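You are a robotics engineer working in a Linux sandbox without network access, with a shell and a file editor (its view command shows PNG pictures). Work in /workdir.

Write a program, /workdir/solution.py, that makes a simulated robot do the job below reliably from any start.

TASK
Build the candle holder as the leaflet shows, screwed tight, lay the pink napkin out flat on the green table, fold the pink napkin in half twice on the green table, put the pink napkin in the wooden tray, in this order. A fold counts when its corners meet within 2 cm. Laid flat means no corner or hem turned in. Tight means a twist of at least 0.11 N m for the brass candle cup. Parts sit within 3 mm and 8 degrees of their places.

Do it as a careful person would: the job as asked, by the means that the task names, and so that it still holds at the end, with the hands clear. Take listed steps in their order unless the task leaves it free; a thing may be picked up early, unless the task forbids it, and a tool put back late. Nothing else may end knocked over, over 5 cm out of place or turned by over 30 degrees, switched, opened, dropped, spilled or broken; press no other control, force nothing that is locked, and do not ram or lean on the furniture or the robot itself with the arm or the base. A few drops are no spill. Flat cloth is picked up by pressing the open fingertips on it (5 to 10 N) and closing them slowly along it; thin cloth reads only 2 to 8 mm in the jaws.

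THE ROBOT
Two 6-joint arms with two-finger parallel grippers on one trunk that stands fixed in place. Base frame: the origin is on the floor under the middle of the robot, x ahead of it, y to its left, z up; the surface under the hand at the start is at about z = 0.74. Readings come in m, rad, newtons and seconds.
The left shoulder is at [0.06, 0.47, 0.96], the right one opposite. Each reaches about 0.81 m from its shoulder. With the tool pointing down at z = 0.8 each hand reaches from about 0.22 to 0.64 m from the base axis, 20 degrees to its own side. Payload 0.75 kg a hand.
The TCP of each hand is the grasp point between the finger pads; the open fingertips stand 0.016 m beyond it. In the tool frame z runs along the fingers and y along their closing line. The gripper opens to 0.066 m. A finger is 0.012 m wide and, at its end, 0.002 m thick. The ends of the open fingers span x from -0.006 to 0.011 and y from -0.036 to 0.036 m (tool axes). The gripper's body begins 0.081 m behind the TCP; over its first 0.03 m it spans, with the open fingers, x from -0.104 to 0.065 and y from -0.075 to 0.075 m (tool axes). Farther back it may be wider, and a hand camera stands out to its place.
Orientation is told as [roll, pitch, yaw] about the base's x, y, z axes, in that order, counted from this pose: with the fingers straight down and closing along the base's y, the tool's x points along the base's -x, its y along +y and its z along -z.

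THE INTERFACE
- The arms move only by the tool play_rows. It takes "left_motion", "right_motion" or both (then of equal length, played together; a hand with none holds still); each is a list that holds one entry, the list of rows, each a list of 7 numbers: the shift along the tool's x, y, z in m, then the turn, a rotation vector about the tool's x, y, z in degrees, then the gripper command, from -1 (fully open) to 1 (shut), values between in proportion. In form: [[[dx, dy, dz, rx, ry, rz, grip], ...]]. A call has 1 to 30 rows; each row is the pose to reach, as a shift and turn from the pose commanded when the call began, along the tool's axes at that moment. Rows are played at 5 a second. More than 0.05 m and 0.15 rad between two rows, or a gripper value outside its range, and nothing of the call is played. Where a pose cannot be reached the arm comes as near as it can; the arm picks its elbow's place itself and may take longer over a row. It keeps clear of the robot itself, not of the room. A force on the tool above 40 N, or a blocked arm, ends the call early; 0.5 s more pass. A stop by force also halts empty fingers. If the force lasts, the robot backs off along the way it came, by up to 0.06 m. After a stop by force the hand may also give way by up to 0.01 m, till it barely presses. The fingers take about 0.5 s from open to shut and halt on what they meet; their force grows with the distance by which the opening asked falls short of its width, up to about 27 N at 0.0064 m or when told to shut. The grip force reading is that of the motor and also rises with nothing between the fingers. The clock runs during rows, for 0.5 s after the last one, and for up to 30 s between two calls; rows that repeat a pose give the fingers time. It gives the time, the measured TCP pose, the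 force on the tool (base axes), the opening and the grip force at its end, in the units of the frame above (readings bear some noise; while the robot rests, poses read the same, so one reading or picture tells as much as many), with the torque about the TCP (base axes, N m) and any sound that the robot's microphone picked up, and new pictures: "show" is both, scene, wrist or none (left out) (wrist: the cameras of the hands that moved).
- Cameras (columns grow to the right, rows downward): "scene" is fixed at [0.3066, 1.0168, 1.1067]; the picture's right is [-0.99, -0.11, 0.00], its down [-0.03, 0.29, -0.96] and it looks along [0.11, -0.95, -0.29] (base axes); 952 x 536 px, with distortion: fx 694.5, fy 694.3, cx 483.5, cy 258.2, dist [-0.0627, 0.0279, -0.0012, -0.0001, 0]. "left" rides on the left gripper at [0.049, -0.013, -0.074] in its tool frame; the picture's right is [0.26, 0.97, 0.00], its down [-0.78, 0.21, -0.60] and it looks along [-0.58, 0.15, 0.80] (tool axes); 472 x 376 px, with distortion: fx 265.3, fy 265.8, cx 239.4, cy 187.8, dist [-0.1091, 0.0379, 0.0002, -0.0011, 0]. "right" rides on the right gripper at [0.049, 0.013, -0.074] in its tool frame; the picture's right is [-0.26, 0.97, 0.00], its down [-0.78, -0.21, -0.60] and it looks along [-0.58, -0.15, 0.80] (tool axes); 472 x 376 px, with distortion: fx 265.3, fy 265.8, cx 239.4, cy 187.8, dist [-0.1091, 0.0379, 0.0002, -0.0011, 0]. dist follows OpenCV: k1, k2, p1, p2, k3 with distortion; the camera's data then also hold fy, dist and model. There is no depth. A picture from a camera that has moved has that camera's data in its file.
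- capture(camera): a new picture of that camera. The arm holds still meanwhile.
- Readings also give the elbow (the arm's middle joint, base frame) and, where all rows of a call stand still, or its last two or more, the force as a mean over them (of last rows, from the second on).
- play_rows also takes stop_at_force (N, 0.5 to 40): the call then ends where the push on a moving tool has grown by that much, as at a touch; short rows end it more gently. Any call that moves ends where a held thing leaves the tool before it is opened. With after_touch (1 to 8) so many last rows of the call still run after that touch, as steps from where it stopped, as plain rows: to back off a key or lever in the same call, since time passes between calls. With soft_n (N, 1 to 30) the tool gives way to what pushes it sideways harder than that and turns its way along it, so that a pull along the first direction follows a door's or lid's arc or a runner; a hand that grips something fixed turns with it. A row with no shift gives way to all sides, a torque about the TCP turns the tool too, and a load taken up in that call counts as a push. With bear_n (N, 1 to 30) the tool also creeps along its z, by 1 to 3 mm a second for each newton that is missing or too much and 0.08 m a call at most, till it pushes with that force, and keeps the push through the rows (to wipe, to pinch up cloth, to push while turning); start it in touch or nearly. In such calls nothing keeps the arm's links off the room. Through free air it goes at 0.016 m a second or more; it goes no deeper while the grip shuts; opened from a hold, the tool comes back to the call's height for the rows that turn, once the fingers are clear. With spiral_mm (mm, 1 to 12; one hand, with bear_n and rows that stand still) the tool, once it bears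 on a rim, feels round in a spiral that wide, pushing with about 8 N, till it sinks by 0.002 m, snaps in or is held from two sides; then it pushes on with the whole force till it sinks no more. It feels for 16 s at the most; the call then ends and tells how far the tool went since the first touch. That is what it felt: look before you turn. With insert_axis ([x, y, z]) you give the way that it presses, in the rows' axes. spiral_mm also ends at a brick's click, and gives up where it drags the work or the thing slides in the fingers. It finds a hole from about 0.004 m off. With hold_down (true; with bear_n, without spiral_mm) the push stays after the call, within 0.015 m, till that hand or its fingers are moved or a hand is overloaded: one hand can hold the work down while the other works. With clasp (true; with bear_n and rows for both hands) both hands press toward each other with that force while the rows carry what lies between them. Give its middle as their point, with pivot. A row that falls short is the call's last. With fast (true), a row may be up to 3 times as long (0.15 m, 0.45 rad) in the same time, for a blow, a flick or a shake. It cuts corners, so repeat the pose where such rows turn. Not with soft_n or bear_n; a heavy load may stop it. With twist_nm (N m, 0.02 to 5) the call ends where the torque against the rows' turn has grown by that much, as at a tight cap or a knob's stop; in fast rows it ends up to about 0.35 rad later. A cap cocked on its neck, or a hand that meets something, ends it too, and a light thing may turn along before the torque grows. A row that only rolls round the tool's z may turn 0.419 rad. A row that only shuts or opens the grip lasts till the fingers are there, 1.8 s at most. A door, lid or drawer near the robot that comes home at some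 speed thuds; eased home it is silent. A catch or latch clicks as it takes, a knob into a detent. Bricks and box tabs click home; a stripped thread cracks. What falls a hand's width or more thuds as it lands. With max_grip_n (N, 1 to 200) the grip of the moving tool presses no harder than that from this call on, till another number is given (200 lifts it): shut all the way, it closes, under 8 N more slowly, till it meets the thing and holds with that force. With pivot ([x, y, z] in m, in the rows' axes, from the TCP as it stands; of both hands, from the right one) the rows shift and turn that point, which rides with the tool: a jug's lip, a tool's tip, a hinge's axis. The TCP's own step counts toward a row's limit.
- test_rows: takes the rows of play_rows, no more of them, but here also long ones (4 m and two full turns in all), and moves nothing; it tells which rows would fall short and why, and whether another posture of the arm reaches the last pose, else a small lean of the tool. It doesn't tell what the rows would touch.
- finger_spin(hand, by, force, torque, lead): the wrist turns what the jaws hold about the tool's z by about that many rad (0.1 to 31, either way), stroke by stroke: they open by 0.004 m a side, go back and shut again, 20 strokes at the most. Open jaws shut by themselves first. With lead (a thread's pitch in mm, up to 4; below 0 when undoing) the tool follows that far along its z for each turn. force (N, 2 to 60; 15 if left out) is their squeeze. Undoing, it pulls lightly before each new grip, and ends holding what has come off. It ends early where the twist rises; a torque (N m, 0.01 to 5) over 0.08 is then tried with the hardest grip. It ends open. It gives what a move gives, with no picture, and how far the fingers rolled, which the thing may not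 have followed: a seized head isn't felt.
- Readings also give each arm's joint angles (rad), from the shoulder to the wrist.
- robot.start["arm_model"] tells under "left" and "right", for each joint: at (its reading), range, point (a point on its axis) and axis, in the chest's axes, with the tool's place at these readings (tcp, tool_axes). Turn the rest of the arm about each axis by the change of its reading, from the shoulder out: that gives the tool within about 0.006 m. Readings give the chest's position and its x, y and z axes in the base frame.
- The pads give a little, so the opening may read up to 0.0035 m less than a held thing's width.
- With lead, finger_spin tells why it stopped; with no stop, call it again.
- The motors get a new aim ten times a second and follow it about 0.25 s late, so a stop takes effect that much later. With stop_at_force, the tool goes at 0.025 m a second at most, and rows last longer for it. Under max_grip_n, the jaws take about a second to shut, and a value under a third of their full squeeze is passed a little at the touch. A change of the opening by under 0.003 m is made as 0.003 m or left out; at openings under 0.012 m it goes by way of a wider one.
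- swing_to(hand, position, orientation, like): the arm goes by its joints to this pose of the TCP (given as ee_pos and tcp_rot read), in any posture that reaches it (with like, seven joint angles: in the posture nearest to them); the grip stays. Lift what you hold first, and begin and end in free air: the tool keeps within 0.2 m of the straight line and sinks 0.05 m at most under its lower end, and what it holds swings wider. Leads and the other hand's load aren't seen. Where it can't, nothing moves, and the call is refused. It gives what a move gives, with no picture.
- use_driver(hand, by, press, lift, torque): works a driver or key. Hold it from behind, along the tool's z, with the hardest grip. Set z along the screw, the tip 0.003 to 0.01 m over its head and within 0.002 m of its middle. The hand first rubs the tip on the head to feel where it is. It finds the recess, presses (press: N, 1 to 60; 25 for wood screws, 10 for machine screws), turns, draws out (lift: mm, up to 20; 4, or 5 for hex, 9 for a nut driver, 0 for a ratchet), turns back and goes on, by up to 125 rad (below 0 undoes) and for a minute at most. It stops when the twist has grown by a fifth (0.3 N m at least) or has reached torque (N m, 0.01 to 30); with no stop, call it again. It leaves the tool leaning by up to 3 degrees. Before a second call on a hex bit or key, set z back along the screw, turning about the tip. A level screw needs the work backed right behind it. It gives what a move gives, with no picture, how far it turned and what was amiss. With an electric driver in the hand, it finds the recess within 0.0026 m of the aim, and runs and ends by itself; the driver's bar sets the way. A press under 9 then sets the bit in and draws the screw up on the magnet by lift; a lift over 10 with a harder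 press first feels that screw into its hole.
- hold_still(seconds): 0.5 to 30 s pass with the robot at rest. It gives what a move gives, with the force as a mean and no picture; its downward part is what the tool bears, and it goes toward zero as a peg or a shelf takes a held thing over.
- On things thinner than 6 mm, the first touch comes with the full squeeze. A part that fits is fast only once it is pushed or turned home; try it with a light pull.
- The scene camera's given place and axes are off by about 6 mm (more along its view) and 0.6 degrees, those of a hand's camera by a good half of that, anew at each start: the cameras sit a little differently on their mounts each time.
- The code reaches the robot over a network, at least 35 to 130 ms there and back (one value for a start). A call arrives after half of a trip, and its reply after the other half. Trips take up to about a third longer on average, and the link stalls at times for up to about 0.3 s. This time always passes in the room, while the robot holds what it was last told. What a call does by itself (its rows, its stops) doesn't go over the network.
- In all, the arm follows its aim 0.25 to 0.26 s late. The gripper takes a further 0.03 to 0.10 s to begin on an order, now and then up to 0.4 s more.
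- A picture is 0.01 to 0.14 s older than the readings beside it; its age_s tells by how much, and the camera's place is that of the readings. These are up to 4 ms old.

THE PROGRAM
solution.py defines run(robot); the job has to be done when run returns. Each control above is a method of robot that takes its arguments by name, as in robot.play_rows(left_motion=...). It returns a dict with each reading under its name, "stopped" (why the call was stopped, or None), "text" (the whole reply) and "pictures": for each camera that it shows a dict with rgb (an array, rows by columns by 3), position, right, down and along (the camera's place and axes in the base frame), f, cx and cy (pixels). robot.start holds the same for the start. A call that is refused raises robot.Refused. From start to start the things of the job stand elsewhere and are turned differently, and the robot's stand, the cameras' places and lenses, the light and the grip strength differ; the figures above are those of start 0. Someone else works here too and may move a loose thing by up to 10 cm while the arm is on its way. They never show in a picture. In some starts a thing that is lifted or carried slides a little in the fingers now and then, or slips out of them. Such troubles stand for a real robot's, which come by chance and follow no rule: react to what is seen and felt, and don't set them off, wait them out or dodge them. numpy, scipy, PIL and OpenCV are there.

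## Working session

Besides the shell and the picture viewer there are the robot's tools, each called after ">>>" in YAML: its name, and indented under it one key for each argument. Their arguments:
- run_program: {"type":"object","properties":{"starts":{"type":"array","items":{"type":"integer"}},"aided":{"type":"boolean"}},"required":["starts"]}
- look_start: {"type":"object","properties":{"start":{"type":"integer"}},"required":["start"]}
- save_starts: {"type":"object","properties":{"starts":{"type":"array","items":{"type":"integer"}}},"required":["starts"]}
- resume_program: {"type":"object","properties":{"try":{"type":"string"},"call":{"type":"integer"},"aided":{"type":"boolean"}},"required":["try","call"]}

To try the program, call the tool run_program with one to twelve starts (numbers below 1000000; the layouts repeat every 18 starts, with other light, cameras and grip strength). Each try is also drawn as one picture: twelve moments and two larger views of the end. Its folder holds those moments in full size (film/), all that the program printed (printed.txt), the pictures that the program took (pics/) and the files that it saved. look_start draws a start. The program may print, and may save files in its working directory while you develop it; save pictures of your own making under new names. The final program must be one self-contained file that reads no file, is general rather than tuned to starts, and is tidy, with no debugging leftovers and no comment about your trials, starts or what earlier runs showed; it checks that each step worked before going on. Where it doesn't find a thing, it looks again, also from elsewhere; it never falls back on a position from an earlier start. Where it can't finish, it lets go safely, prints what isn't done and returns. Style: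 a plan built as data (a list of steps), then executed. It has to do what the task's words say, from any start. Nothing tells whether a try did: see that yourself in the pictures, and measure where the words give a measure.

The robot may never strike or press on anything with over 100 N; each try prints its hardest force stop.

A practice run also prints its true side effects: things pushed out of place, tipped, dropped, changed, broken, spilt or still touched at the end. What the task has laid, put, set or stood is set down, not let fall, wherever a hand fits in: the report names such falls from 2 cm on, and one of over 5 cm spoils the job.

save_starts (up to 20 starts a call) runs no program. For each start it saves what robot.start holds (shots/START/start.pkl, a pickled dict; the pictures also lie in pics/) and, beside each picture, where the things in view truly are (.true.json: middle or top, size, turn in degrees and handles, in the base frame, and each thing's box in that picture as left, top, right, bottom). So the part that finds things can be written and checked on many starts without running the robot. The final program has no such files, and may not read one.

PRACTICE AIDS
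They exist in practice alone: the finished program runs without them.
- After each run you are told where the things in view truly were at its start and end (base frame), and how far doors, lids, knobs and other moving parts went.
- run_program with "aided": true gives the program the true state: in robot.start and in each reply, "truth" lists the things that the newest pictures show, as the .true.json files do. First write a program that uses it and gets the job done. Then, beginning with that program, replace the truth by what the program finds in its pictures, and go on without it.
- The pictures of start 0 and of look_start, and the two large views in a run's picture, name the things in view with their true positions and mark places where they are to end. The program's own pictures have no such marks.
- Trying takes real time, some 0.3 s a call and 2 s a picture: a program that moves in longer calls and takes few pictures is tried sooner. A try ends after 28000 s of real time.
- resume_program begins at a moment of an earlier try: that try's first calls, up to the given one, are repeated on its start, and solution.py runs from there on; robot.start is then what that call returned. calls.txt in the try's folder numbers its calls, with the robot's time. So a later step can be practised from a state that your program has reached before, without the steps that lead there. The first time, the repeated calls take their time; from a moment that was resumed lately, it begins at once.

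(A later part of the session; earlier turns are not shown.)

```bash
cd /workdir; cat src/65_napkin.py | head -c 29000
```

```text
# --------------------------------------------------------------------------------------------
# Laying out, folding and putting away the napkin
# --------------------------------------------------------------------------------------------

NEAR, FAR = -1, 1       # the hem by which the napkin is swept out
HEM_SPAN = 0.204        # of the hands as they hold a hem taut
HEM_DROP = 0.3          # how far the napkin then hangs down, about
RUN_UP = {NEAR: 0.235, FAR: 0.21}       # how far behind the middle of its site it hangs
FARTHEST = 0.718        # that the hands can hold it from the robot
FOLD_DROP = 0.142       # and how far it hangs from a crease
CREASE_SPAN = 0.286     # of the hands as they pinch the first crease
SHORT_SPAN = 0.138      # and the second
HEM_INSET = 0.022       # how far inside the hems the second is pinched
CREASE_INSET = 0.002    # and how far inside the first crease
SLIDE = 0.06            # how far the napkin slides while it is pinched at its hems
LEAD = 0.02             # and how far the hand that draws it goes ahead meanwhile
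TRAIL = 0.11            # the folded napkin follows a hand like a rod of this length
TAUT = 0.012            # they draw a crease out by this much
EMPTY = 0.0008          # shut fingers read less than this if they hold no cloth
LAYERS = 0.0027         # more than this if they gently hold a ridge in two layers
BUNCH = 0.007           # and more than this if a crease stands crosswise between them


def drawn_back(arm, pose, height, way):
    """A pose raised, and moved toward the arm's shoulder but not over the stand."""
    pos = pose[0] + np.r_[-way * toward(arm.bearing(pose[0])), height]
    return np.maximum(pos, [min(pose[0][0], 0.26), -np.inf, -np.inf]), pose[1]


def spread(poses, way):
    """The poses of both hands, with their fingertips this much farther apart."""
    tips = {arm: pos + TIP * rot[:, 2] for arm, (pos, rot) in poses.items()}
    middle = sum(tips.values()) / 2
    return {arm: (pos + way / 2 * unit(tips[arm] - middle), rot) for arm, (pos, rot) in poses.items()}


def square(centre, angle):
    """The corners of the napkin lying flat, in the order of Napkin.quad."""
    return centre + SIDE / 2 * np.array([(-1, 1), (-1, -1), (1, -1), (1, 1)]) @ turn(UP * angle)[:2, :2].T


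class Folder:
    """Both hands' work on the napkin."""

    def __init__(self, body, room):
        self.body, self.room = body, room
        self.napkin = None              # as it was last seen
        self.site = None                # the centre and heading of the square where it is laid out
        self.swept = [FAR, FAR]         # the sides to which it has been swept out; a new sweep is best made to the other
        self.refolds = 0                # how often its corners have not met
        self.misses = 0                 # how often the fingers have just missed its first crease
        self.closed = None              # the heading from its middle to its closed corner, once it is folded twice

    @property
    def leeway(self):
        """How much more is put down to the cameras' errors, the more often the napkin has been swept out."""
        return np.clip(0.0007 * (len(self.swept) - 5), 0, 0.007)

    # Seeing

    def look(self, centre=None):
        """See the napkin anew from both sides, and from more places until it shows whole."""
        body, centre, views, napkin = self.body, self.napkin.centre if centre is None else centre, [], None
        for back, yaw, lean, aside in ((0.04, 1.8, 0.3, 0), (0.16, 1.2, -0.15, 0), (0.04, 1.8, 0.3, -0.2), (0.04, 1.8, 0.3, 0.2)):
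            x, y = np.clip(centre + [0, aside], (0.39, -0.12), (0.5, 0.12))
            body.travel({arm: (at((x - back, y + 0.24 * arm.side), 0.31), attitude(-yaw * arm.side, lean)) for arm in body.arms}, grip=-1)
            views += [body.view(arm) for arm in body.arms]
            try:
                napkin = Napkin(views, centre)
            except Again:
                centre = np.array([x, y])
                continue
            centre = napkin.centre
            if napkin.whole:
                break
        if not napkin:
            raise Failed("the napkin is not to be seen")
        self.napkin = napkin
        dev_look(self)
        return napkin

    def find_napkin(self):
        top = self.room.map
        pink = grown(top.anywhere(is_pink) & ~top.anywhere(is_table), 2)
        self.look((top.outline(pink) if pink.any() else self.room.edge[:, 0]).mean(0))

    def look_at_tray(self):
        """Views of the tray from two sides."""
        arm, centre, views = self.body.right, self.room.tray[0] if self.room.tray else np.array([0.48, -0.33]), []
        for yaw in (0.9, -0.6):
            self.body.travel({arm: arm.reaching(at(centre - 0.08 * toward(yaw), 0.26), attitude(yaw, -0.2))}, grip=-1)
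            views.append(self.body.view(arm))
        return views, centre

    def find_tray(self):
        tray = find_tray(*self.look_at_tray())
        say("W tray", tray, self.room.tray, self.body.robot.truth.get("wooden tray", {}).get("centre"))
        self.room.tray = tray or self.room.tray
        if not self.room.tray:
            raise Again("the tray is not to be seen")

    # Planning

    def plan(self, stations, stiffness=0.3, flipped=0.0):
        """The cost and the poses for these stations, clear of all that stands on the table."""
        boxes = [Box(box.middle, box.axes, box.half + 0.008) for box in self.room.boxes()]
        return plan_hands(stations, [TABLE] + boxes, stiffness, flipped)

    def sites(self, half, run_up, easiest, work):
        """Centres and headings where a rectangle has room and the hands can do their work, the best first.

        The run-up lies beyond its side along the heading. The search starts from the sites that suit the
        arms best, each as x, y and heading. For a site, work gives the lists of stations that must be in reach.
        """
        ranked = []
        for (x, y, angle), dx, dy, swing in itertools.product(easiest, range(-2, 8), range(-5, 9), range(-2, 3)):
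            site = np.array([x + 0.0125 * dx, y + 0.016 * dy]), angle + 0.1 * swing
            room, edge = self.room.clearance(*site, half)
            if room > 0.004 and edge > 0.015:
                beyond = self.room.clearance(site[0] + toward(site[1]) * half[0], site[1], (run_up, half[1] - 0.02))[0]
                tight = max(0.035 - room, 0) + max(0.03 - edge, 0) + 0.3 * max(0.01 - beyond, 0)
                ranked.append((tight + 0.007 * norm([dx, dy, swing]), site))
        for _, site in sorted(ranked, key=lambda entry: entry[0])[:250]:
            if all(self.plan(job[::-1])[1] for job in work(site)):
                yield site

    def hem_stations(self, site, hem, span):
        """For the hands that hold a hem: to let the napkin hang, trail it over the site and spread the hem."""
        centre, angle = site
        back = -min(RUN_UP[hem], FARTHEST - centre[0])
        steps = [(back, HEM_DROP + 0.02, 0, 0.6), (back, HEM_DROP, 0, 0.6), (back + 0.03, HEM_DROP - 0.035, 0, 0.6),
                 (back + 0.1, HEM_DROP - 0.075, 0, 0.6), (0.01, 0.12, 0, 0.3), (0.12, 0.02, 0, 0),
                 (0.123, 0.001, -0.026, 0), (0.157, 0.001, HEM_GAP + 0.041, 0)]
        return [in_line(self.body.arms, centre + toward(angle) * hem * way, across(toward(angle)), max(span + wider, 0.175),
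                        height, angle + math.pi / 2, 0, slack) for way, height, wider, slack in steps]

    def corner_stations(self, corners, diagonal):
        """For shut fingers just inside the ends of one diagonal, of corners in the order of Napkin.quad."""
        left, right = corners[[0, 2] if diagonal else [3, 1]]
        return in_line(self.body.arms, (left + right) / 2, unit(left - right), norm(left - right) - 0.03, 0.001, math.pi / 2, 0, 0.6)

    def crease_stations(self, site, span, steps):
        """For the hands that hold a crease across a site's heading."""
        centre, angle = site
        return [in_line(self.body.arms, centre + toward(angle) * way, across(toward(angle)), span, height, angle, tilt, slack)
                for way, height, tilt, slack in steps]

    def lifting(self, site, span):
        """Stations to take a crease and lift it."""
        return (self.crease_stations(site, span, [(0, 0.001, 0, 0)])
                + self.crease_stations(site, span + TAUT, [(0, FOLD_DROP + 0.03, 0, 0.9)]))

    def laying(self, site, span, tilt):
        """Stations to trail the hanging halves over a site and lay their crease along its side.

        The less the layers bend at the tilted fingers, the less they shift against each other.
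        """
        stations = self.crease_stations(site, span + TAUT, [(0.13, FOLD_DROP + 0.028, 0, 0.9), (0.125, FOLD_DROP + 0.01, tilt / 2, 0.9),
                                                            (0.035, FOLD_DROP - 0.035, tilt, 0.9), (-0.055, 0.04 * tilt, tilt, tilt - 0.2)])
        stations[-1][self.body.left].slack = 0.15
        return stations

    # Moving

    def onto_line(self, arm, pose, edge):
        """The pose just below a hand, shifted so that the nearest white line runs midway between its fingers.

        If the way from there to the cloth's edge is given, that is made true too.
        """
        lower_edge = [0.003 - 0.005 * np.clip(pose[1][2, 0] / 0.2, -1, 1), 0, TIP]
        view, xy, way = self.body.view(arm), (pose[0] + pose[1] @ lower_edge)[:2], unit(pose[1][:2, 1])
        shift = line_offset(view, xy, way) * way
        if edge is not None:
            shift += edge_offset(view, xy + shift + edge, unit(edge)) * unit(edge)
        say("W line", arm.name, shift.round(4))
        return pose[0] + np.r_[shift, 0], pose[1]

    def come_down(self, poses, gap, press, astride=None):
        """Bring the fingertips down on the cloth from above, and press.

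        Astride names the hands that go onto a white line, each with its way to the cloth's edge or None.
        """
        body, astride = self.body, astride or {}
        body.travel({arm: drawn_back(arm, poses[arm], 0.16, 0.07) if arm in poses else park_pose(arm) for arm in body.arms},
                    grip=grip_for(gap), max_grip_n=200)
        body.move({arm: [drawn_back(arm, pose, 0.14, 0.02), raised(pose, 0.025)] for arm, pose in poses.items()})
        poses.update({arm: self.onto_line(arm, poses[arm], edge) for arm, edge in astride.items()})
        goals, astray = dict(poses), list(poses)
        for again in range(4):
            for arm in astray if again else ():
                poses[arm] = poses[arm][0] + (goals[arm][0] - arm.pos) * [0.8, 0.8, 0], poses[arm][1]
            body.move({arm: [raised(poses[arm], 0.008)] for arm in astray}, speed=0.05)
            if body.follow({arm: [raised(poses[arm], 0.003)] + [poses[arm]] * 3 for arm in astray}, press=[0, 0, press / 2, press]):
                self.rise(poses)
                raise Again("a hand has come down on something")
            astray = [arm for arm in astride if (np.abs((goals[arm][0] - arm.pos) @ arm.rot[:, :2]) > (0.004, 0.0018)).any()]
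            if astride: say("W e", [(1000 * (arm.pos - goals[arm][0]) @ arm.rot).round(1) for arm in poses])
            if not astray:
                break

    def rise(self, arms):
        """Lift the hands off the cloth and apart."""
        self.body.move({arm: [raised(arm.pose, 0.05)] for arm in arms}, speed=0.1)
        self.body.move({arm: [drawn_back(arm, arm.pose, 0.09, 0.02), drawn_back(arm, arm.pose, 0.11, 0.07)] for arm in arms})

    def gather(self, poses, wide, narrow, press, squeeze):
        """Close the pressing fingers slowly. Where the robot stops because the cloth slips, press anew and go on."""
        for _ in range(4):
            widths = np.linspace(wide, narrow, math.ceil((wide - narrow) / 0.0041) + 1)[1:]
            stopped = self.body.still(poses, [grip_for(width) for width in widths], max_grip_n=squeeze)
            wide = max(arm.width for arm in poses)
            if not stopped or wide < narrow + 0.003:
                return
            say("W regather", wide)
            self.body.follow({arm: [pose] * 2 for arm, pose in poses.items()}, grip=grip_for(wide), press=[press / 2, press])

    def shut(self, poses, press, deep):
        """Shut the fingers on what they have gathered. They squeeze hard only on what is thin, since a bunch would tangle.

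        For a deep pinch they stop pressing before they shut, so that they also get what lies within the ridge.
        Returns how thick that is before the squeeze.
        """
        body = self.body
        if not deep:
            body.still(poses, [1, 1, 1], max_grip_n=10)
        body.follow({arm: [pose, pose, raised(pose, 0.002), raised(pose, 0.004)] for arm, pose in poses.items()}, press=[press / 2, press / 4, 0, 0])
        if deep:
            body.still(poses, [1, 1, 1], max_grip_n=4)
        thick = max(arm.width for arm in poses)
        body.still(poses, [1, 1], max_grip_n=200 if thick < BUNCH else 10)
        say("W pinch", [thick], [thick], [arm.width for arm in poses])
        return thick

    def pinch(self, poses, gap, press, crease=False):
        """Pinch up the cloth under the fingertips, for a crease along a white line, and make sure that each hand has it."""
        self.come_down(poses, gap, press, dict.fromkeys(poses if crease else ()))
        self.gather(poses, gap, 0.014, press, 12 if crease else 200)
        self.shut(poses, press, crease)
        if min(arm.width for arm in poses) < EMPTY or (crease and max(arm.width for arm in poses) > BUNCH):
            self.unpinch(poses, gap)
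            raise Again("the fingers have not got the napkin")

    def pinch_layers(self, start, end, way):
        """Pinch a ridge in both layers: with the right hand at their crease, and this way from it with the left at their hems.

        There the lower layer would stick to the table, so the right hand keeps it sliding while the left one closes.
        """
        body, (left, right), planned = self.body, self.body.arms, dict(start)
        self.come_down(start, HEM_GAP, 7, {left: HEM_INSET * way, right: -(CREASE_INSET + 0.003 * self.misses) * way})
        span = norm(left.tip - right.tip)
        self.gather({right: start[right]}, HEM_GAP, 0.014, 7, 12)
        self.shut({right: start[right]}, 7, True)
        if not EMPTY < right.width < BUNCH:
            self.misses = (self.misses + 1) % 4 if right.width <= EMPTY else 0
            self.unpinch(start, HEM_GAP)
            raise Again("the fingers have not got the crease")
        end = {arm: (pose[0] + start[arm][0] - planned[arm][0], pose[1]) for arm, pose in end.items()}
        shares = np.linspace(0, 1, 13)[1:]
        widths = np.interp(shares, (0.25, 1), (HEM_GAP, 0.014))
        paths = {arm: [between(start[arm], end[arm], share) for share in shares] for arm in body.arms}
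        paths[right] = [(pos + np.r_[-min(4 * share, 1) * LEAD * way, 0.004], rot) for share, (pos, rot) in zip(shares, paths[right])]
        for _ in range(4):
            first = (widths > left.width + 0.002).sum()
            stopped = body.follow({arm: path[first:] for arm, path in paths.items()}, press={left: 7, right: 0},
                                  grip={left: [grip_for(width) for width in widths[first:]], right: 1}, max_grip_n=200)
            say("W slid", stopped, [(1000 * (arm.pos - paths[arm][-1][0])).round() for arm in body.arms], [arm.force.round() for arm in body.arms], left.width, right.width, round(1000 * (norm(left.tip - right.tip) - span)))
            if not stopped or left.width < 0.017:
                break
        body.go(right, (right.pos + np.r_[0.003 * way, 0], right.rot), speed=0.05)
        thick = self.shut({left: end[left]}, 7, True)
        say("W held", left.width, right.width, dev_corners(body))
        if min(left.width, right.width) < EMPTY or thick < LAYERS or left.width > BUNCH:
            self.unpinch(end, HEM_GAP)
            raise Again("the fingers have not got both layers")
        return span

    def unpinch(self, poses, gap):
        """Open the fingers on the table, so that they spread again what they have gathered."""
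        self.body.follow({arm: [pose] * 2 for arm, pose in poses.items()}, press=[2, 4])
        self.body.still(poses, [grip_for(width) for width in np.linspace(0.014, gap + 0.004, 8)], max_grip_n=200)
        self.rise(poses)

    def carry(self, path, speed, rest=0):
        """Carry the cloth through a list of {arm: pose}. Tells whether each hand still has it."""
        if self.body.move(legs(path), speed=speed, rest=rest):
            self.body.move(legs(path[-1:]), speed=speed)
        say("W carried", [arm.width for arm in path[0]], dev_corners(self.body))
        return min(arm.width for arm in path[0]) > EMPTY

    def release(self, arms, shift):
        self.body.still(arms, [grip_for(0.015), grip_for(0.025)], max_grip_n=200)
        self.body.move({arm: [(arm.pos + np.r_[shift, 0.004], arm.rot)] for arm in arms}, speed=0.06)
        self.rise(arms)

    def drag(self, start, end, gap=0, press=2.5, speed=0.06):
        """Press the fingers on the cloth and slide it over the table."""
        self.come_down(start, gap, press)
        say("W down", [(1000 * (arm.pos - pose[0])).round() for arm, pose in start.items()], [arm.force.round() for arm in start])
        for _ in range(3):
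            self.body.move(legs([end]), speed=speed, press=press)
            say("W slid", [(1000 * (arm.pos - pose[0])).round() for arm, pose in end.items()], [arm.force.round() for arm in start])
            if max(norm((pose[0] - arm.pos)[:2]) for arm, pose in end.items()) < 0.004:
                break
        self.rise(end)

    def tug(self, places, shift):
        """Slide the napkin with one hand, by the first of these places where a hand can do that."""
        for xy in places:
            poses = min((self.plan([{arm: Station(at(xy + share * shift, 0.001), math.pi / 2, 0, 0.6)} for share in (0, 1)])
                         for arm in self.body.arms), key=lambda plan: plan[0])[1]
            if poses:
                say("W tug", xy, shift)
                return self.drag(*poses)
        raise Failed("the napkin is out of reach")

    # Steps

    def uncover(self):
        """Pull the napkin off any part that lies under it."""
        for part in PARTS:
            xy = self.room.places[part]
            for _ in range(3):
                cloth = self.napkin.map.xy[self.napkin.map.anywhere(is_pink) & grown(self.napkin.mask, -5)]
                far = np.linalg.norm(cloth - xy, axis=1)
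                if far.min() > part.radius + 0.003:
                    break
                way = unit(self.napkin.centre - xy)
                order = np.argsort(np.linalg.norm(cloth - xy - way * (part.radius + 0.03), axis=1))
                self.tug(cloth[order[:3000:300]], 0.06 * way)
                self.look()
        park(self.body)

    def choose_site(self):
        """Find the square where the napkin is to be laid out."""
        def work(site):
            return ([self.hem_stations(site, hem, HEM_SPAN) for hem in (NEAR, FAR)]
                    + [[self.corner_stations(square(*site), diagonal)] for diagonal in (0, 1)])

        self.site = next(self.sites((SIDE / 2, SIDE / 2), 0.05, [(0.412, 0, 0)], work), None)
        say("W site", self.site)
        if not self.site:
            raise Failed("there is no room to lay out the napkin")

    def hems(self):
        """What may be hems, the likeliest first: a cost, the way it faces and the steps along the rim to its ends."""
        stale = {hem: 0.6 * (self.swept[-1] == hem) + 3 * (self.swept[-2:] == [hem] * 2) for hem in (NEAR, FAR)}
        return sorted((stale[hem] - score, hem, first, last) for hem in stale
                      for score, first, last in self.napkin.hems(hem * toward(self.site[1])))

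    def plan_sweep(self, hems, over=False):
        """The way and the poses to sweep the napkin out, or over, by the first of these hems that is in reach; or None."""
        arms, napkin, (centre, angle) = self.body.arms, self.napkin, self.site
        level = angle + math.pi / 2
        for (cost, hem, first, last), swing in itertools.product(hems, (0, 0.3, 0.6)):
            margins, places, lines = napkin.spots(first, last, hem)
            middle, chord, way = places.mean(0), places[0] - places[1], -hem if over else hem
            turned = wrap(heading(chord) - level)
            askew = turned + np.array([wrap(heading(hem * line) - heading(chord)) for line in lines])
            askew -= np.clip(askew, -swing, swing)
            stations = [{arm: Station(at(xy, 0.001), level + own) for arm, xy, own in zip(arms, places, askew)}]
            if any(self.room.floor_at(xy, level + own) != 0 for xy, own in zip(places, askew)) or not self.plan(stations)[1]:
                continue
            span = np.clip(min((last - first) * napkin.map.step + 0.013, SIDE) - margins.sum() - HEM_GAP, 0.175, HEM_SPAN)
            start, end = middle - 0.015 * hem * toward(angle + turned), (middle + centre - 0.21 * way * toward(angle)) / 2
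            for share, slack in ((0, 0.45), (0.5, 0.6), (1, 0.6)):
                wide = span + (1 - share) * min(norm(chord) + 0.02 - span, 0)
                stations.append(in_line(arms, start + share * (end - start), toward(level + (1 - share) * turned), wide, 0.07 + 0.2 * share, 0, 0, slack))
                for arm, own in zip(arms, askew):
                    stations[-1][arm].closing = level + (1 - share) * (own + turned) / 2
            poses = self.plan(stations + self.hem_stations(self.site, way, span))[1]
            if poses:
                say("W sweep", hem, last - first, swing, round(turned, 2), round(-cost, 2), (1000 * margins).round().astype(int).tolist(), *places, "over" * over)
                for arm, own in zip(arms, askew):      # a leaning hand holds the pinched ridge up or down
                    ridge = poses[0][arm][1].T @ np.r_[across(hem * toward(level + own)), 0]
                    for held in poses[-7:-4]:
                        held[arm] = raised(held[arm], -0.032 * (held[arm][1] @ ridge)[2])
                return way, poses
        return None

    def stretch(self, hem, first, last):
        """Draw the ends of a hem apart and more nearly abreast, so that both hands can take it."""
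        left, right = self.napkin.spots(first, last, hem)[1]
        middle, line = (left + right) / 2, unit(left - right)
        for share in (0.5, 0):
            turned = heading(line) + share * wrap(self.site[1] + math.pi / 2 - heading(line))
            ends = [(middle, line, norm(left - right)), (middle - 0.025 * hem * across(line), toward(turned), 0.225)]
            if poses := self.plan([in_line(self.body.arms, *end, 0.001, math.pi / 2, 0, 0.6) for end in ends])[1]:
                say("W stretch", left, right, share)
                return self.drag(*poses)

    def sweep(self, hem, poses):
        """Lift the napkin by a hem, trail it over the table, and spread that hem as the fingers open."""
        body, (down, spread) = self.body, poses[-2:]
        self.pinch(poses[0], HEM_GAP, 7)
        self.swept.append(hem)
        self.carry([{arm: raised(pose, 0.025) for arm, pose in poses[0].items()}] + poses[1:-6], 0.15, rest=3)
        self.carry(poses[-6:-2], 0.14)
        self.carry([down], 0.05)
        body.follow({arm: [pose] * 2 for arm, pose in down.items()}, press=[1, 2])
        body.follow({arm: [between(down[arm], spread[arm], k / 8) for k in range(1, 9)] for arm in body.arms},
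                    grip=[grip_for(width) for width in np.minimum(0.014 + 0.0072 * np.arange(8), 0.05)], press=2, max_grip_n=200)
        self.rise(body.arms)

    def square_up(self):
        """Draw the ends of the slacker diagonal out to where they belong."""
        quad, (centre, angle) = self.napkin.quad, self.site
        spokes = quad - quad.mean(0)
        own = heading([dot(spokes, square(0, 0)).sum(), dot(spokes, square(0, math.pi / 2)).sum()])
        diagonal = int(self.napkin.diagonals.argmin() == 0)
        for share in (0.2, 0.6, 1.0):
            site = quad.mean(0) + share * (centre - quad.mean(0)), own + share * (angle - own)
            poses = self.plan([self.corner_stations(corners, diagonal) for corners in (quad, square(*site))])[1]
            if poses and (min(self.room.clearance(*site, (SIDE / 2, SIDE / 2))) > 0.008 or share == 1):
                say("W square", diagonal, share, site)
                return self.drag(*poses)

    def fetch(self):
        """Pinch the napkin with one hand, wherever that can be done, and trail it onto its site."""
        napkin, centre = self.napkin, self.site[0]
        places = napkin.map.xy[::12, ::12][grown(napkin.mask, -20)[::12, ::12]]
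        way = unit(centre - napkin.centre)
        for xy, closing in itertools.product(places[np.argsort(-places @ way)], np.arange(4) * math.pi / 4):
            floor = self.room.floor_at(xy, closing)
            if floor is None:
                continue
            path = [(xy, floor + 0.001, 0), ((xy + centre) / 2, 0.2, 0.9), (centre + 0.04 * way, 0.16, 0.9), (centre + 0.08 * way, 0.015, 0.6)]
            poses = min((self.plan([{arm: Station(at(place, height), closing, 0, slack)} for place, height, slack in path])
                         for arm in self.body.arms), key=lambda plan: plan[0])[1]
            if poses:
                say("W fetch", xy, closing, floor)
                self.pinch(poses[0], HEM_GAP, 8)
                self.carry([{arm: raised(pose, 0.05) for arm, pose in poses[0].items()}] + poses[1:], 0.12)
                return self.release(poses[0], (0, 0))
        raise Failed("the napkin is out of reach")

    def sweep_out(self, side=None):
        """Sweep the napkin out by its likeliest hem; or, given a side, over by the hem that lies there."""
        hems = [hem for hem in self.hems() if side in (None, hem[1])]
        sweep = self.plan_sweep([hem for hem in hems if hem[0] < hems[0][0] + 0.7], bool(side))
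        if hems and not sweep and self.napkin.area < 0.72 * SIDE ** 2:
            self.stretch(*hems[0][1:])
            self.look()
            hems = self.hems()
        sweep = sweep or self.plan_sweep(hems, bool(side))
        if not sweep:
            return self.fetch()
        self.sweep(*sweep)
        if side:
            self.swept.append(sweep[0])

    def smooth(self):
        """Draw the open napkin square till it is flat, as long as no tip is plainly turned in."""
        for again in range(3):
            napkin = self.napkin
            if not napkin.is_open() or napkin.is_flat(self.leeway) or (napkin.tips < (0.12, 0.25 * again)).any():
                break
            self.square_up()
            self.look()

    def lay_flat(self):
        """Sweep the napkin out by one hem after another. A corner that stays tucked under is brought on top."""
        self.look()
        tucks = 0
        while len(self.swept) < 40:
            if tucks < 2:
                self.sweep_out()
            else:
                tucks = 0
                self.sweep_out(FAR if self.napkin.worst_corner() @ toward(self.site[1]) > 0 else NEAR)
            self.look()
            self.smooth()
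            if self.napkin.is_flat(self.leeway):
                return
            tucks = (tucks + 1) * self.napkin.is_open()
        raise Failed("the napkin does not come to lie flat")

    def plan_fold(self, taking, start, span, sites, tilt, flipped=0.0):
        """Poses to take a crease, lift it at start so that the halves hang together, and lay them down.

        They go onto that site where the hands change their lean least; it is returned too.
        """
        plans = []
        for site in itertools.islice(sites, 25):
            midway = (start[0] + site[0] + 0.13 * toward(site[1])) / 2, start[1] + wrap(site[1] - start[1]) / 2
            stations = taking + self.lifting(start, span) + self.lifting(midway, span)[1:] + self.laying(site, span, tilt)
            cost, poses = self.plan(stations, 60, flipped)
            if poses:
                plans.append((cost + 0.005 * len(plans), poses, site))
        if not plans:
            raise Undone("the napkin lies out of reach for folding")
        _, poses, site = min(plans, key=lambda plan: plan[0])
        say("W fold", start, site, round(span, 3), [[round(math.asin(p[arm][1][2, 0] / math.hypot(p[arm][1][2, 0], p[arm][1][2, 2])), 1) for p in poses] for arm in poses[0]], [round(math.asin(abs(p[1][2, 1])), 2) for p in poses[-1].values()])
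        return poses, site

    def lay(self, poses, site):
        """Lift the crease that the hands hold and lay the halves down. Returns the napkin as it then lies."""
        self.swept += [NEAR, NEAR]
        self.carry(poses[:-2], 0.12, rest=3)
        self.carry(poses[-2:], 0.1)
        self.release(self.body.arms, -0.025 * toward(site[1]))
        return self.look(site[0])

    
```

```bash
cd /workdir; cat src/65_napkin.py | tail -c +28900; cat src/60_napkin_seeing.py; cat src/80_plan.py
```

```text
       self.release(self.body.arms, -0.025 * toward(site[1]))
        return self.look(site[0])

    def fold_once(self):
        """Fold the far half onto the near one, and lay them aslant, so that both hands reach the next crease."""
        def work(site):
            return ([self.lifting((site[0] + [0.004, stray], site[1] - math.pi / 2), SHORT_SPAN) for stray in (-0.014, 0.014)]
                    + [self.laying(site, CREASE_SPAN, 0.55)])

        if not self.napkin.is_flat(self.leeway + 0.004):
            raise Undone("the napkin does not lie flat")
        near_left, near_right, far_right, far_left = quad = self.napkin.quad
        line = unit(near_left + far_left - near_right - far_right)
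        middle = np.mean(self.napkin.chord(quad.mean(0), line), 0)
        sites = self.sites((SIDE / 4, SIDE / 2), 0.05, [(0.455, 0.075, 0.28)], work)
        poses, site = self.plan_fold([], (middle, heading(line) - math.pi / 2), CREASE_SPAN, sites, 0.55)
        self.pinch(poses[0], HEM_GAP, 7, crease=True)
        if not self.lay(poses[1:], site).is_folded(SIDE / 2, SIDE):
            raise Undone("the halves of the napkin do not meet")

    def fold_again(self):
        """Fold both layers in half, and lay them with their closed corner in reach of the right hand."""
        def work(site):
            lead = site[1] - 0.75 * math.pi
            return [[{self.body.right: Station(at(site[0] + 0.085 * toward(lead) + 0.008, 0.001), lead + math.pi / 2)}],
                    self.laying(site, span, 0.85)]

        napkin, way, angle = self.napkin, toward(self.napkin.angle), self.napkin.angle - math.pi / 2
        if not napkin.is_folded(SIDE / 2, SIDE) or napkin.sizes[0] > napkin.sizes[1]:
            raise Undone("the napkin does not lie folded in half")
        crease, hem = napkin.chord(napkin.centre, way) + np.outer((CREASE_INSET, -HEM_INSET), way)
        middle, span = (crease + hem) / 2, norm(hem - crease)
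        sites = self.sites((SIDE / 4, SIDE / 4), 0.05, [(0.45, 0.02, -0.8)], work)
        taking = self.lifting((middle, angle), span)[:1]
        poses, site = self.plan_fold(taking, (middle - SLIDE * way, angle), span, sites, 0.85, flipped=1.5)
        wider = self.pinch_layers(*poses[:2], way) - span
        self.closed = site[1] - 0.75 * math.pi
        napkin = self.lay([spread(both, wider) for both in poses[2:]], site)
        if not napkin.is_folded(SIDE / 2, SIDE / 2, leeway=min(0.0155 + 0.0015 * self.refolds, 0.021)):
            self.refolds += 1
            raise Undone("the corners of the napkin do not meet")

    def plan_carry(self):
        """Poses to draw the folded napkin by its closed corner along a curve and over the rim, till it lies amid the tray."""
        arm, napkin, (centre, angle) = self.body.right, self.napkin, self.room.tray
        lead = self.closed + wrap(4 * (napkin.angle + math.pi / 4 - self.closed)) / 4
        start = napkin.rim[(napkin.rim @ toward(lead)).argmax()] - 0.021 * toward(lead)
        share, plans = np.linspace(0, 1, 41), []
        for way in np.arange(-2.8, 0.3, 0.2):
            trailing = way
            for _ in range(3):
                end = centre + 0.087 * toward(trailing)
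                knots = [start, start + 0.08 * toward(lead), end - 0.2 * toward(way), end]
                curve = sum(math.comb(3, k) * np.outer(share ** k * (1 - share) ** (3 - k), knot) for k, knot in enumerate(knots))
                trailing = lead
                for step in np.diff(curve, axis=0):
                    trailing += step @ across(toward(trailing)) / TRAIL
            askew = abs(wrap(4 * (trailing - angle) + math.pi)) / 4
            headings = np.unwrap([heading(step) for step in np.gradient(curve, axis=0)])
            gone = np.r_[0, np.cumsum(np.linalg.norm(np.diff(curve, axis=0), axis=1))]
            heights = np.minimum(np.minimum(0.001 + 0.8 * gone, 0.08), 0.016 + 0.6 * (gone[-1] - gone))
            path = list(zip(curve, heights, headings))[::4] + [(end, TRAY_FLOOR + 0.002, headings[-1])]
            for swing in (0, -0.4, 0.4, -0.8, 0.8) if askew < 0.33 else ():
                cost, poses = self.plan([{arm: Station(at(xy, height), turned + swing + math.pi / 2, 0, 0.45 * (height > 0.02))}
                                         for xy, height, turned in path], 3)
                if poses:
                    plans.append((cost + np.abs(np.diff(headings)).sum() + 2 * abs(swing) + 15 * askew ** 2, poses, way, trailing, askew, swing))
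        if not plans:
            raise Undone("the folded napkin is out of reach")
        say("W carry kind", round(lead, 2), [np.round([p[0], *p[2:]], 2).tolist() for p in sorted(plans, key=lambda p: p[0])[:2]])
        return min(plans, key=lambda plan: plan[0])[1]

    def put_in_tray(self):
        arm = self.body.right
        if not self.napkin.is_folded(SIDE / 2, SIDE / 2):
            raise Undone("the napkin does not lie folded")
        poses = self.plan_carry()
        self.pinch(poses[0], 0.056, 9)
        self.carry(poses[1:3], 0.1)
        self.carry(poses[3:5], 0.1)
        self.carry(poses[5:-1], 0.1)
        self.body.follow({arm: [poses[-1][arm]] * 2}, press=[1, 2])
        self.body.still([arm], [grip_for(width) for width in np.linspace(0.014, 0.044, 6)], max_grip_n=200)
        self.rise([arm])
        views, centre = self.look_at_tray()
        self.napkin = Napkin(views, centre)
        self.room.tray = find_tray(views, centre, (is_wood, is_cloth)) or self.room.tray
        say("W in tray", self.room.tray, self.room.within_tray(self.napkin.rim))
        dev_look(self)
        spare = self.napkin.sizes - SIDE / 2
        if self.room.within_tray(self.napkin.rim) < -0.006 or spare.max() > 0.025 or spare.sum() > 0.029 + 0.003 * self.refolds:
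            self.refolds += 1
            raise Undone("the napkin does not lie folded in the tray")

    def let_go(self):
        """Lower the hands that still have the cloth, and open them."""
        arms = [arm for arm in self.body.arms if arm.grip > 0.9 and arm.width > EMPTY]
        if arms:
            self.body.move({arm: [raised(arm.pose, min(TABLE_Z + TRAY_RIM + 0.005 - arm.tip[2], 0))] for arm in arms}, speed=0.1)
            self.release(arms, (0, 0))

    def recover(self):
        """After a mishap, let go of the napkin and see how it lies."""
        self.let_go()
        self.look()
# --------------------------------------------------------------------------------------------
# Seeing the napkin
# --------------------------------------------------------------------------------------------

SIDE = 0.32             # of the napkin
CHECK = 0.0394          # the spacing of its white lines
SOUND = np.array([0.4, 0.6])    # the least that a flat corner shows of its tip, and the least fit of its white lines
HEM_GAP = 0.05          # of the fingers as they pinch a hem


def line_offset(view, xy, way):
    """How far in this direction from a place the nearest white line across it runs, or 0 if none shows."""
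    offsets, along = np.arange(-0.017, 0.0171, 0.0005), np.arange(-0.03, 0.03, 0.001)
    places = xy + offsets[:, None, None] * way + along[:, None] * across(way)
    points = np.dstack([places, np.full(places.shape[:2], TABLE_Z + 0.003)])
    tint = view.sample(view.tint, points)
    good = (view.sample(view.free.astype(np.float32), points) > 0.99) & is_cloth(tint)
    good = good.mean(0) > 0.95
    if good.sum() < 8:
        return 0.0
    red = np.convolve(np.median(tint[:, good, 0], 1), np.ones(9) / 9, "valid")
    return offsets[4 + red.argmin()] if np.median(red) - red.min() > 0.05 else 0.0


def edge_offset(view, xy, way):
    """How far in this direction from a place the cloth ends, or 0 if that does not show."""
    offsets = np.arange(-0.02, 0.0201, 0.001)
    places = xy + offsets[:, None, None] * way + offsets[:, None] * across(way)
    points = np.dstack([places, np.full(places.shape[:2], TABLE_Z + 0.003)])
    votes = (view.sample(view.free.astype(np.float32), points) > 0.99) * (2.0 * is_cloth(view.sample(view.tint, points)) - 1)
    return offsets[(votes.sum(1).cumsum() - 2e4 * offsets ** 2).argmax()]


def corner_pattern(steps, shifts):
    """The redness of a flat corner at these distances from its hems, with the first white lines this far inside them."""
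    inside = np.clip(steps / 0.001 + 0.5, 0, 1)
    lines = [np.clip(2.7 - np.abs((steps - shift + CHECK / 2) % CHECK - CHECK / 2) / 0.001, 0, 1) for shift in shifts]
    return cv2.GaussianBlur((np.outer(inside, inside) * (1 - 0.55 * np.maximum.outer(*lines))).astype(np.float32), (0, 0), 1.2)


class Corner:
    """A corner of the napkin's outline, with the directions of its two sides: the second lies left of the first."""

    def __init__(self, xy, first, second, index):
        self.xy, self.first, self.second, self.index = xy, first, second, index
        self.score = 0.0


class Napkin:
    """The napkin as it lies, from views of the hands' cameras."""

    def __init__(self, views, centre, half=0.3):
        self.map = top = Map(views, centre, half)
        pink = grown(grown(top.anywhere(is_pink), -2), 9)
        mask = grown(grown(pink & is_cloth(top.tint), 3), -3)
        mask = grown(grown(mask, -2), 2)
        if mask.sum() < 3000:
            raise Again("the napkin is not in view")
        self.rim = top.outline(mask)
        self.mask = np.zeros(mask.shape, np.uint8)
        cv2.fillPoly(self.mask, [np.round((self.rim - top.origin)[:, ::-1] / top.step).astype(np.int32)], 1)
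        self.area = self.mask.sum() * top.step ** 2
        self.centre = top.xy[self.mask > 0].mean(0)
        self.whole = top.read(grown(top.known, -3), self.rim).mean() > 0.99
        self.corners = self.find_corners()
        self.quad = self.find_quad()
        self.middle, self.angle, self.sizes = fit_rectangle(self.rim)

    def bend(self, steps):
        """How far the rim turns to the left at each of its places, over this many steps to either side."""
        ahead, behind = np.roll(self.rim, -steps, 0) - self.rim, self.rim - np.roll(self.rim, steps, 0)
        return wrap(np.arctan2(ahead[:, 1], ahead[:, 0]) - np.arctan2(behind[:, 1], behind[:, 0]))

    def find_quad(self):
        """The four places on the rim that span most: near left, near right, far right and far left."""
        quad = self.rim[(self.rim @ [[-1, -1, 1, 1], [1, -1, -1, 1]]).argmax(0)]
        for k in list(range(4)) * 3:
            quad[k] = self.rim[(self.rim @ across(quad[k - 1] - quad[k - 3])).argmax()]
        return np.roll(quad, -int((quad @ [-1, 1]).argmax()), 0)

    def hems(self, way):
        """The likeliest ends of a hem that faces this way, or of a sound one beside it: a score and two steps along the rim."""
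        count = len(self.rim)
        worth, sound = 0.5 * np.clip(self.bend(28), 0, 1.5), np.zeros(count, bool)
        for corner in self.corners:
            worth[corner.index] += 0.1 + corner.score
            sound[corner.index] = corner.score > 0.45
        ends = np.union1d(np.arange(0, count, 14), [corner.index for corner in self.corners]).astype(int)
        first, last = (grid.ravel() for grid in np.meshgrid(ends, ends))
        steps = (last - first) % count
        length, facing = steps * self.map.step, unit(self.rim[last] - self.rim[first]) @ across(way)
        sound = sound[first] & sound[last] & (np.abs(length - SIDE + 0.005) < 0.025)
        score = worth[first] + worth[last] + 2 * facing - 0.5 * ((length - 0.3) / 0.07) ** 2 + 1.8 * sound
        spread = self.area > 0.72 * SIDE ** 2
        if spread:      # what is turned in comes out best if it trails, so the hem should run between the short sides
            longer = self.sides - (np.roll(self.sides, 1) + np.roll(self.sides, -1)) / 2
            apart = (self.rim[first] + self.rim[last])[:, None] - self.quad - np.roll(self.quad, 1, 0)
            score += np.clip(longer / 0.009, -4, 2.5)[np.linalg.norm(apart, axis=2).argmin(1)]
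        order = np.argsort(-score)
        order = order[((length > 0.18) & (length < 0.42) & (facing > np.where(sound | spread, -0.25, 0.3)))[order]][:90]
        return list(zip(score[order], first[order], first[order] + steps[order]))

    def depth(self, xy):
        """How far inside the rim a place lies."""
        return cv2.pointPolygonTest(self.rim.astype(np.float32), tuple(xy), True)

    def spot(self, end, way):
        """Going this way along the rim from a hem's end, the first place where both open fingers stand well on the cloth.

        Returns how far that is, the place, and the rim's direction there.
        """
        for steps in range(31, 56, 3):
            before, here, after = self.rim[(end + way * steps + np.array([-18, 0, 18])) % len(self.rim)]
            line = unit(after - before)
            place = here + 0.012 * across(line)
            if min(self.depth(place + side * HEM_GAP / 2 * line) for side in (1, -1)) > 0.007:
                break
        return steps * self.map.step, place, line

    def spots(self, first, last, hem):
        """The same for both ends of a hem, that of the left hand first."""
        return [np.array(own) for own in zip(*[self.spot(first, 1), self.spot(last, -1)][::-hem])]

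    @property
    def sides(self):
        return np.linalg.norm(self.quad - np.roll(self.quad, 1, 0), axis=1)

    @property
    def diagonals(self):
        return np.linalg.norm(self.quad[:2] - self.quad[2:], axis=1)

    def meeting(self, index, near, far):
        """Where the sides to either hand of a step along the rim meet, if they do, and their directions from there."""
        lines = []
        for way in (1, -1):
            points = self.rim[(index + way * np.arange(near, far)) % len(self.rim)]
            direction = np.linalg.svd(points - points.mean(0), full_matrices=False)[2][0]
            lines.append((points.mean(0), direction * np.sign(direction @ (points[-1] - points[0]))))
        (a, first), (b, second) = lines
        if across(first) @ second < 0.6:
            return self.rim[index], first, second
        return a + first * np.linalg.solve(np.c_[first, -second], b - a)[0], first, second

    def match_corner(self, xy):
        """How much of a flat corner's tip shows at this place on the rim, and how well the white lines fit one."""
        xy, first, second = self.meeting(int(np.linalg.norm(self.rim - xy, axis=1).argmin()), 20, 75)
        wide, top, fits = 0.001 * np.arange(-15, 66), self.map, []
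        steps = wide[7:-7]
        least, both = np.minimum.outer(steps, steps), np.add.outer(steps, steps)
        tip, inside = (least > 0.0015) & (both < 0.0165), least > 0.0035
        patterns = [corner_pattern(steps, shifts) for shifts in itertools.product((0.0008, 0.005), repeat=2)]
        for tint, seen in zip(top.tints, top.seen):
            red = top.read(np.where(seen, tint[..., 0], top.tint[..., 0]), xy + wide[:, None, None] * first + wide[:, None] * second)
            red = np.clip(red, 0, 0.55)
            scores = np.array([cv2.matchTemplate(red, pattern, cv2.TM_CCOEFF_NORMED) for pattern in patterns])
            k, i, j = np.unravel_index(scores.argmax(), scores.shape)
            pattern, red = patterns[k], red[i:i + len(steps), j:j + len(steps)]
            gain, base = np.polyfit(pattern.ravel(), red.ravel(), 1)
            if gain > 0.05 and red[inside].std() > 1e-4:
                fits.append((scores.max(), (red - base)[tip].sum() / (gain * pattern)[tip].sum(), np.corrcoef(red[inside], pattern[inside])[0, 1]))
        return (max(fits)[1], max(fit[2] for fit in fits)) if fits else (0.0, 0.0)

    def tips(self):
        """The same for the four corners of the quad."""
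        return np.array([self.match_corner(xy) for xy in self.quad])

    def chord(self, xy, way):
        """The ends of the straight cut through the napkin that passes this place in this direction."""
        steps = np.arange(-0.25, 0.25, 0.001)
        places = xy + steps[:, None, None] * way + np.linspace(-0.02, 0.02, 9)[:, None] * across(way)
        inside = steps[self.map.read(self.mask, places).mean(1) > 0.5]
        return xy + inside[0] * way, xy + inside[-1] * way

    def worst_corner(self):
        """The way from the middle to the corner that is most likely turned in."""
        return self.quad[(self.tips / SOUND).min(1).argmin()] - self.centre

    def is_open(self):
        """Whether it is spread out, but for its corners."""
        return self.area > 0.915 * SIDE ** 2 and self.sides.min() > SIDE - 0.055

    def is_flat(self, leeway=0.0):
        """A corner or hem that is turned in would shorten a side or a diagonal, blunt a tip or shift the white lines."""
        return (self.area > 0.955 * SIDE ** 2 and self.sides.min() > SIDE - 0.02 - leeway
                and self.diagonals.min() > 1.414 * SIDE - 0.0165 - leeway and (self.tips > SOUND - 12 * leeway).all())

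    def is_folded(self, *sizes, leeway=0.021):
        """Whether it fills a rectangle of about these sizes. Layers that do not meet would cover more."""
        spare = np.sort(self.sizes) - sorted(sizes)
        return -0.015 < spare.min() and spare.max() < leeway and abs(self.area - math.prod(sizes)) < 0.0036

    def find_corners(self):
        """The sharp turns of the outline, scored by how much they look like a true corner lying flat."""
        rim, bend, corners = self.rim, self.bend(18), []
        peak = bend >= np.max([np.roll(bend, k) for k in range(-12, 13)], 0)
        for index in np.flatnonzero(peak & (bend > 0.7)):
            xy, first, second = self.meeting(index, 5, 34)
            corner = Corner(xy if norm(xy - rim[index]) < 0.01 else rim[index], first, second, index)
            corner.score = self.likeness(corner) * math.exp(-(first @ second / 0.4) ** 2)
            corners.append(corner)
        return sorted(corners, key=lambda corner: -corner.score)

    def likeness(self, corner):
        """How well the white lines near a corner run along both of its sides, as they do at a hem."""
        steps = np.arange(0.002, 0.056, 0.002)
        u, v = np.meshgrid(steps, steps, indexing="ij")
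        places = corner.xy + u[..., None] * corner.first + v[..., None] * corner.second
        best = 0.0
        for tint, seen in zip(self.map.tints, self.map.seen):
            white = -np.clip(self.map.read(tint[..., 0], places), 0.15, 0.55)
            if self.map.read(seen, places).mean() < 0.97 or white.std() < 1e-4:
                continue
            lines = [np.exp(-(((steps - shift + CHECK / 2) % CHECK - CHECK / 2) / 0.0035) ** 2)
                     for shift in np.arange(-0.002, 0.008, 0.002)]
            for a in lines:
                for b in lines:
                    best = max(best, np.corrcoef(np.maximum.outer(a, b).ravel(), white.ravel())[0, 1])
        return best
# --------------------------------------------------------------------------------------------
# The plan
# --------------------------------------------------------------------------------------------

@dataclasses.dataclass(eq=False)
class Step:
    """One step of the job. Its action checks its own result and raises if that is amiss."""

    name: str
    action: object
    recover: object = None  # what is done before another try
    undone: str = None      # the step to go back to when the work so far no longer holds
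    tries: int = 8


def make_plan(builder, folder):
    build, relook, flat = builder.recover, folder.recover, "lay the napkin out flat"
    return [Step("find the napkin", folder.find_napkin),
            Step("pull the napkin off the parts", folder.uncover, relook),
            Step("set the foot where there is room", builder.set_foot, build),
            Step("find the stud", builder.look_at_holder, build),
            Step("put the leaf collar on the stud", functools.partial(builder.thread, COLLAR), build),
            Step("put the berry ring on the stud", functools.partial(builder.thread, RING), build),
            Step("put the drip dish on the stud", functools.partial(builder.thread, DISH), build),
            Step("screw the candle cup tight", builder.screw_cup, build),
            Step("move the holder out of the way", builder.clear_holder, build),
            Step("stand the candle in its cup", builder.stand_candle, build),
            Step("find room for the napkin", folder.choose_site, relook),
            Step(flat, folder.lay_flat, folder.let_go, tries=20),
            Step("fold the napkin in half", folder.fold_once, relook, flat),
            Step("fold the napkin in half again", folder.fold_again, relook, flat),
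            Step("find the tray", folder.find_tray),
            Step("put the napkin in the tray", folder.put_in_tray, relook, flat)]


def make_ending(builder, folder):
    """The steps that leave the hands empty and clear, however far the job has got."""
    return [Step("set the part in the hand aside", builder.put_aside, tries=2),
            Step("let go of the part", builder.put_down, tries=2),
            Step("let go of the napkin", folder.let_go, tries=2),
            Step("take the hands clear", functools.partial(park, builder.body), tries=2)]


def execute(plan):
    """Do the steps in their order, trying again after a mishap. Returns the names of those that are not done."""
    names, mishaps, index, mend = [step.name for step in plan], dict.fromkeys(plan, 0), 0, None
    while index < len(plan):
        step = plan[index]
        say("W STEP", step.name)
        try:
            try:
                if mend:
                    mend()
                step.action()
            except (ValueError, IndexError, cv2.error) as error:
                say("W ERROR", __import__("traceback").format_exc())
                raise Again("the pictures make no sense") from error
            index, mend = index + 1, None
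        except Failed as trouble:
            say("W AGAIN", trouble)
            print(f"{step.name}: {trouble}")
            mishaps[step] += 1
            if not isinstance(trouble, Again) or mishaps[step] == step.tries:
                break
            if isinstance(trouble, Undone):
                index, mend = names.index(step.undone), None
            else:
                mend = step.recover
    return names[index:]


def run(robot):
    body = Body(robot)
    try:
        room = Room(*calibrate(body))
    except Failed as trouble:
        print("Nothing is done:", trouble)
        return
    builder, folder = Builder(body, room), Folder(body, room)
    left = execute(make_plan(builder, folder))
    for step in make_ending(builder, folder):
        left += execute([step])
    print("Not done: " + "; ".join(left) if left else "All is done.")
```

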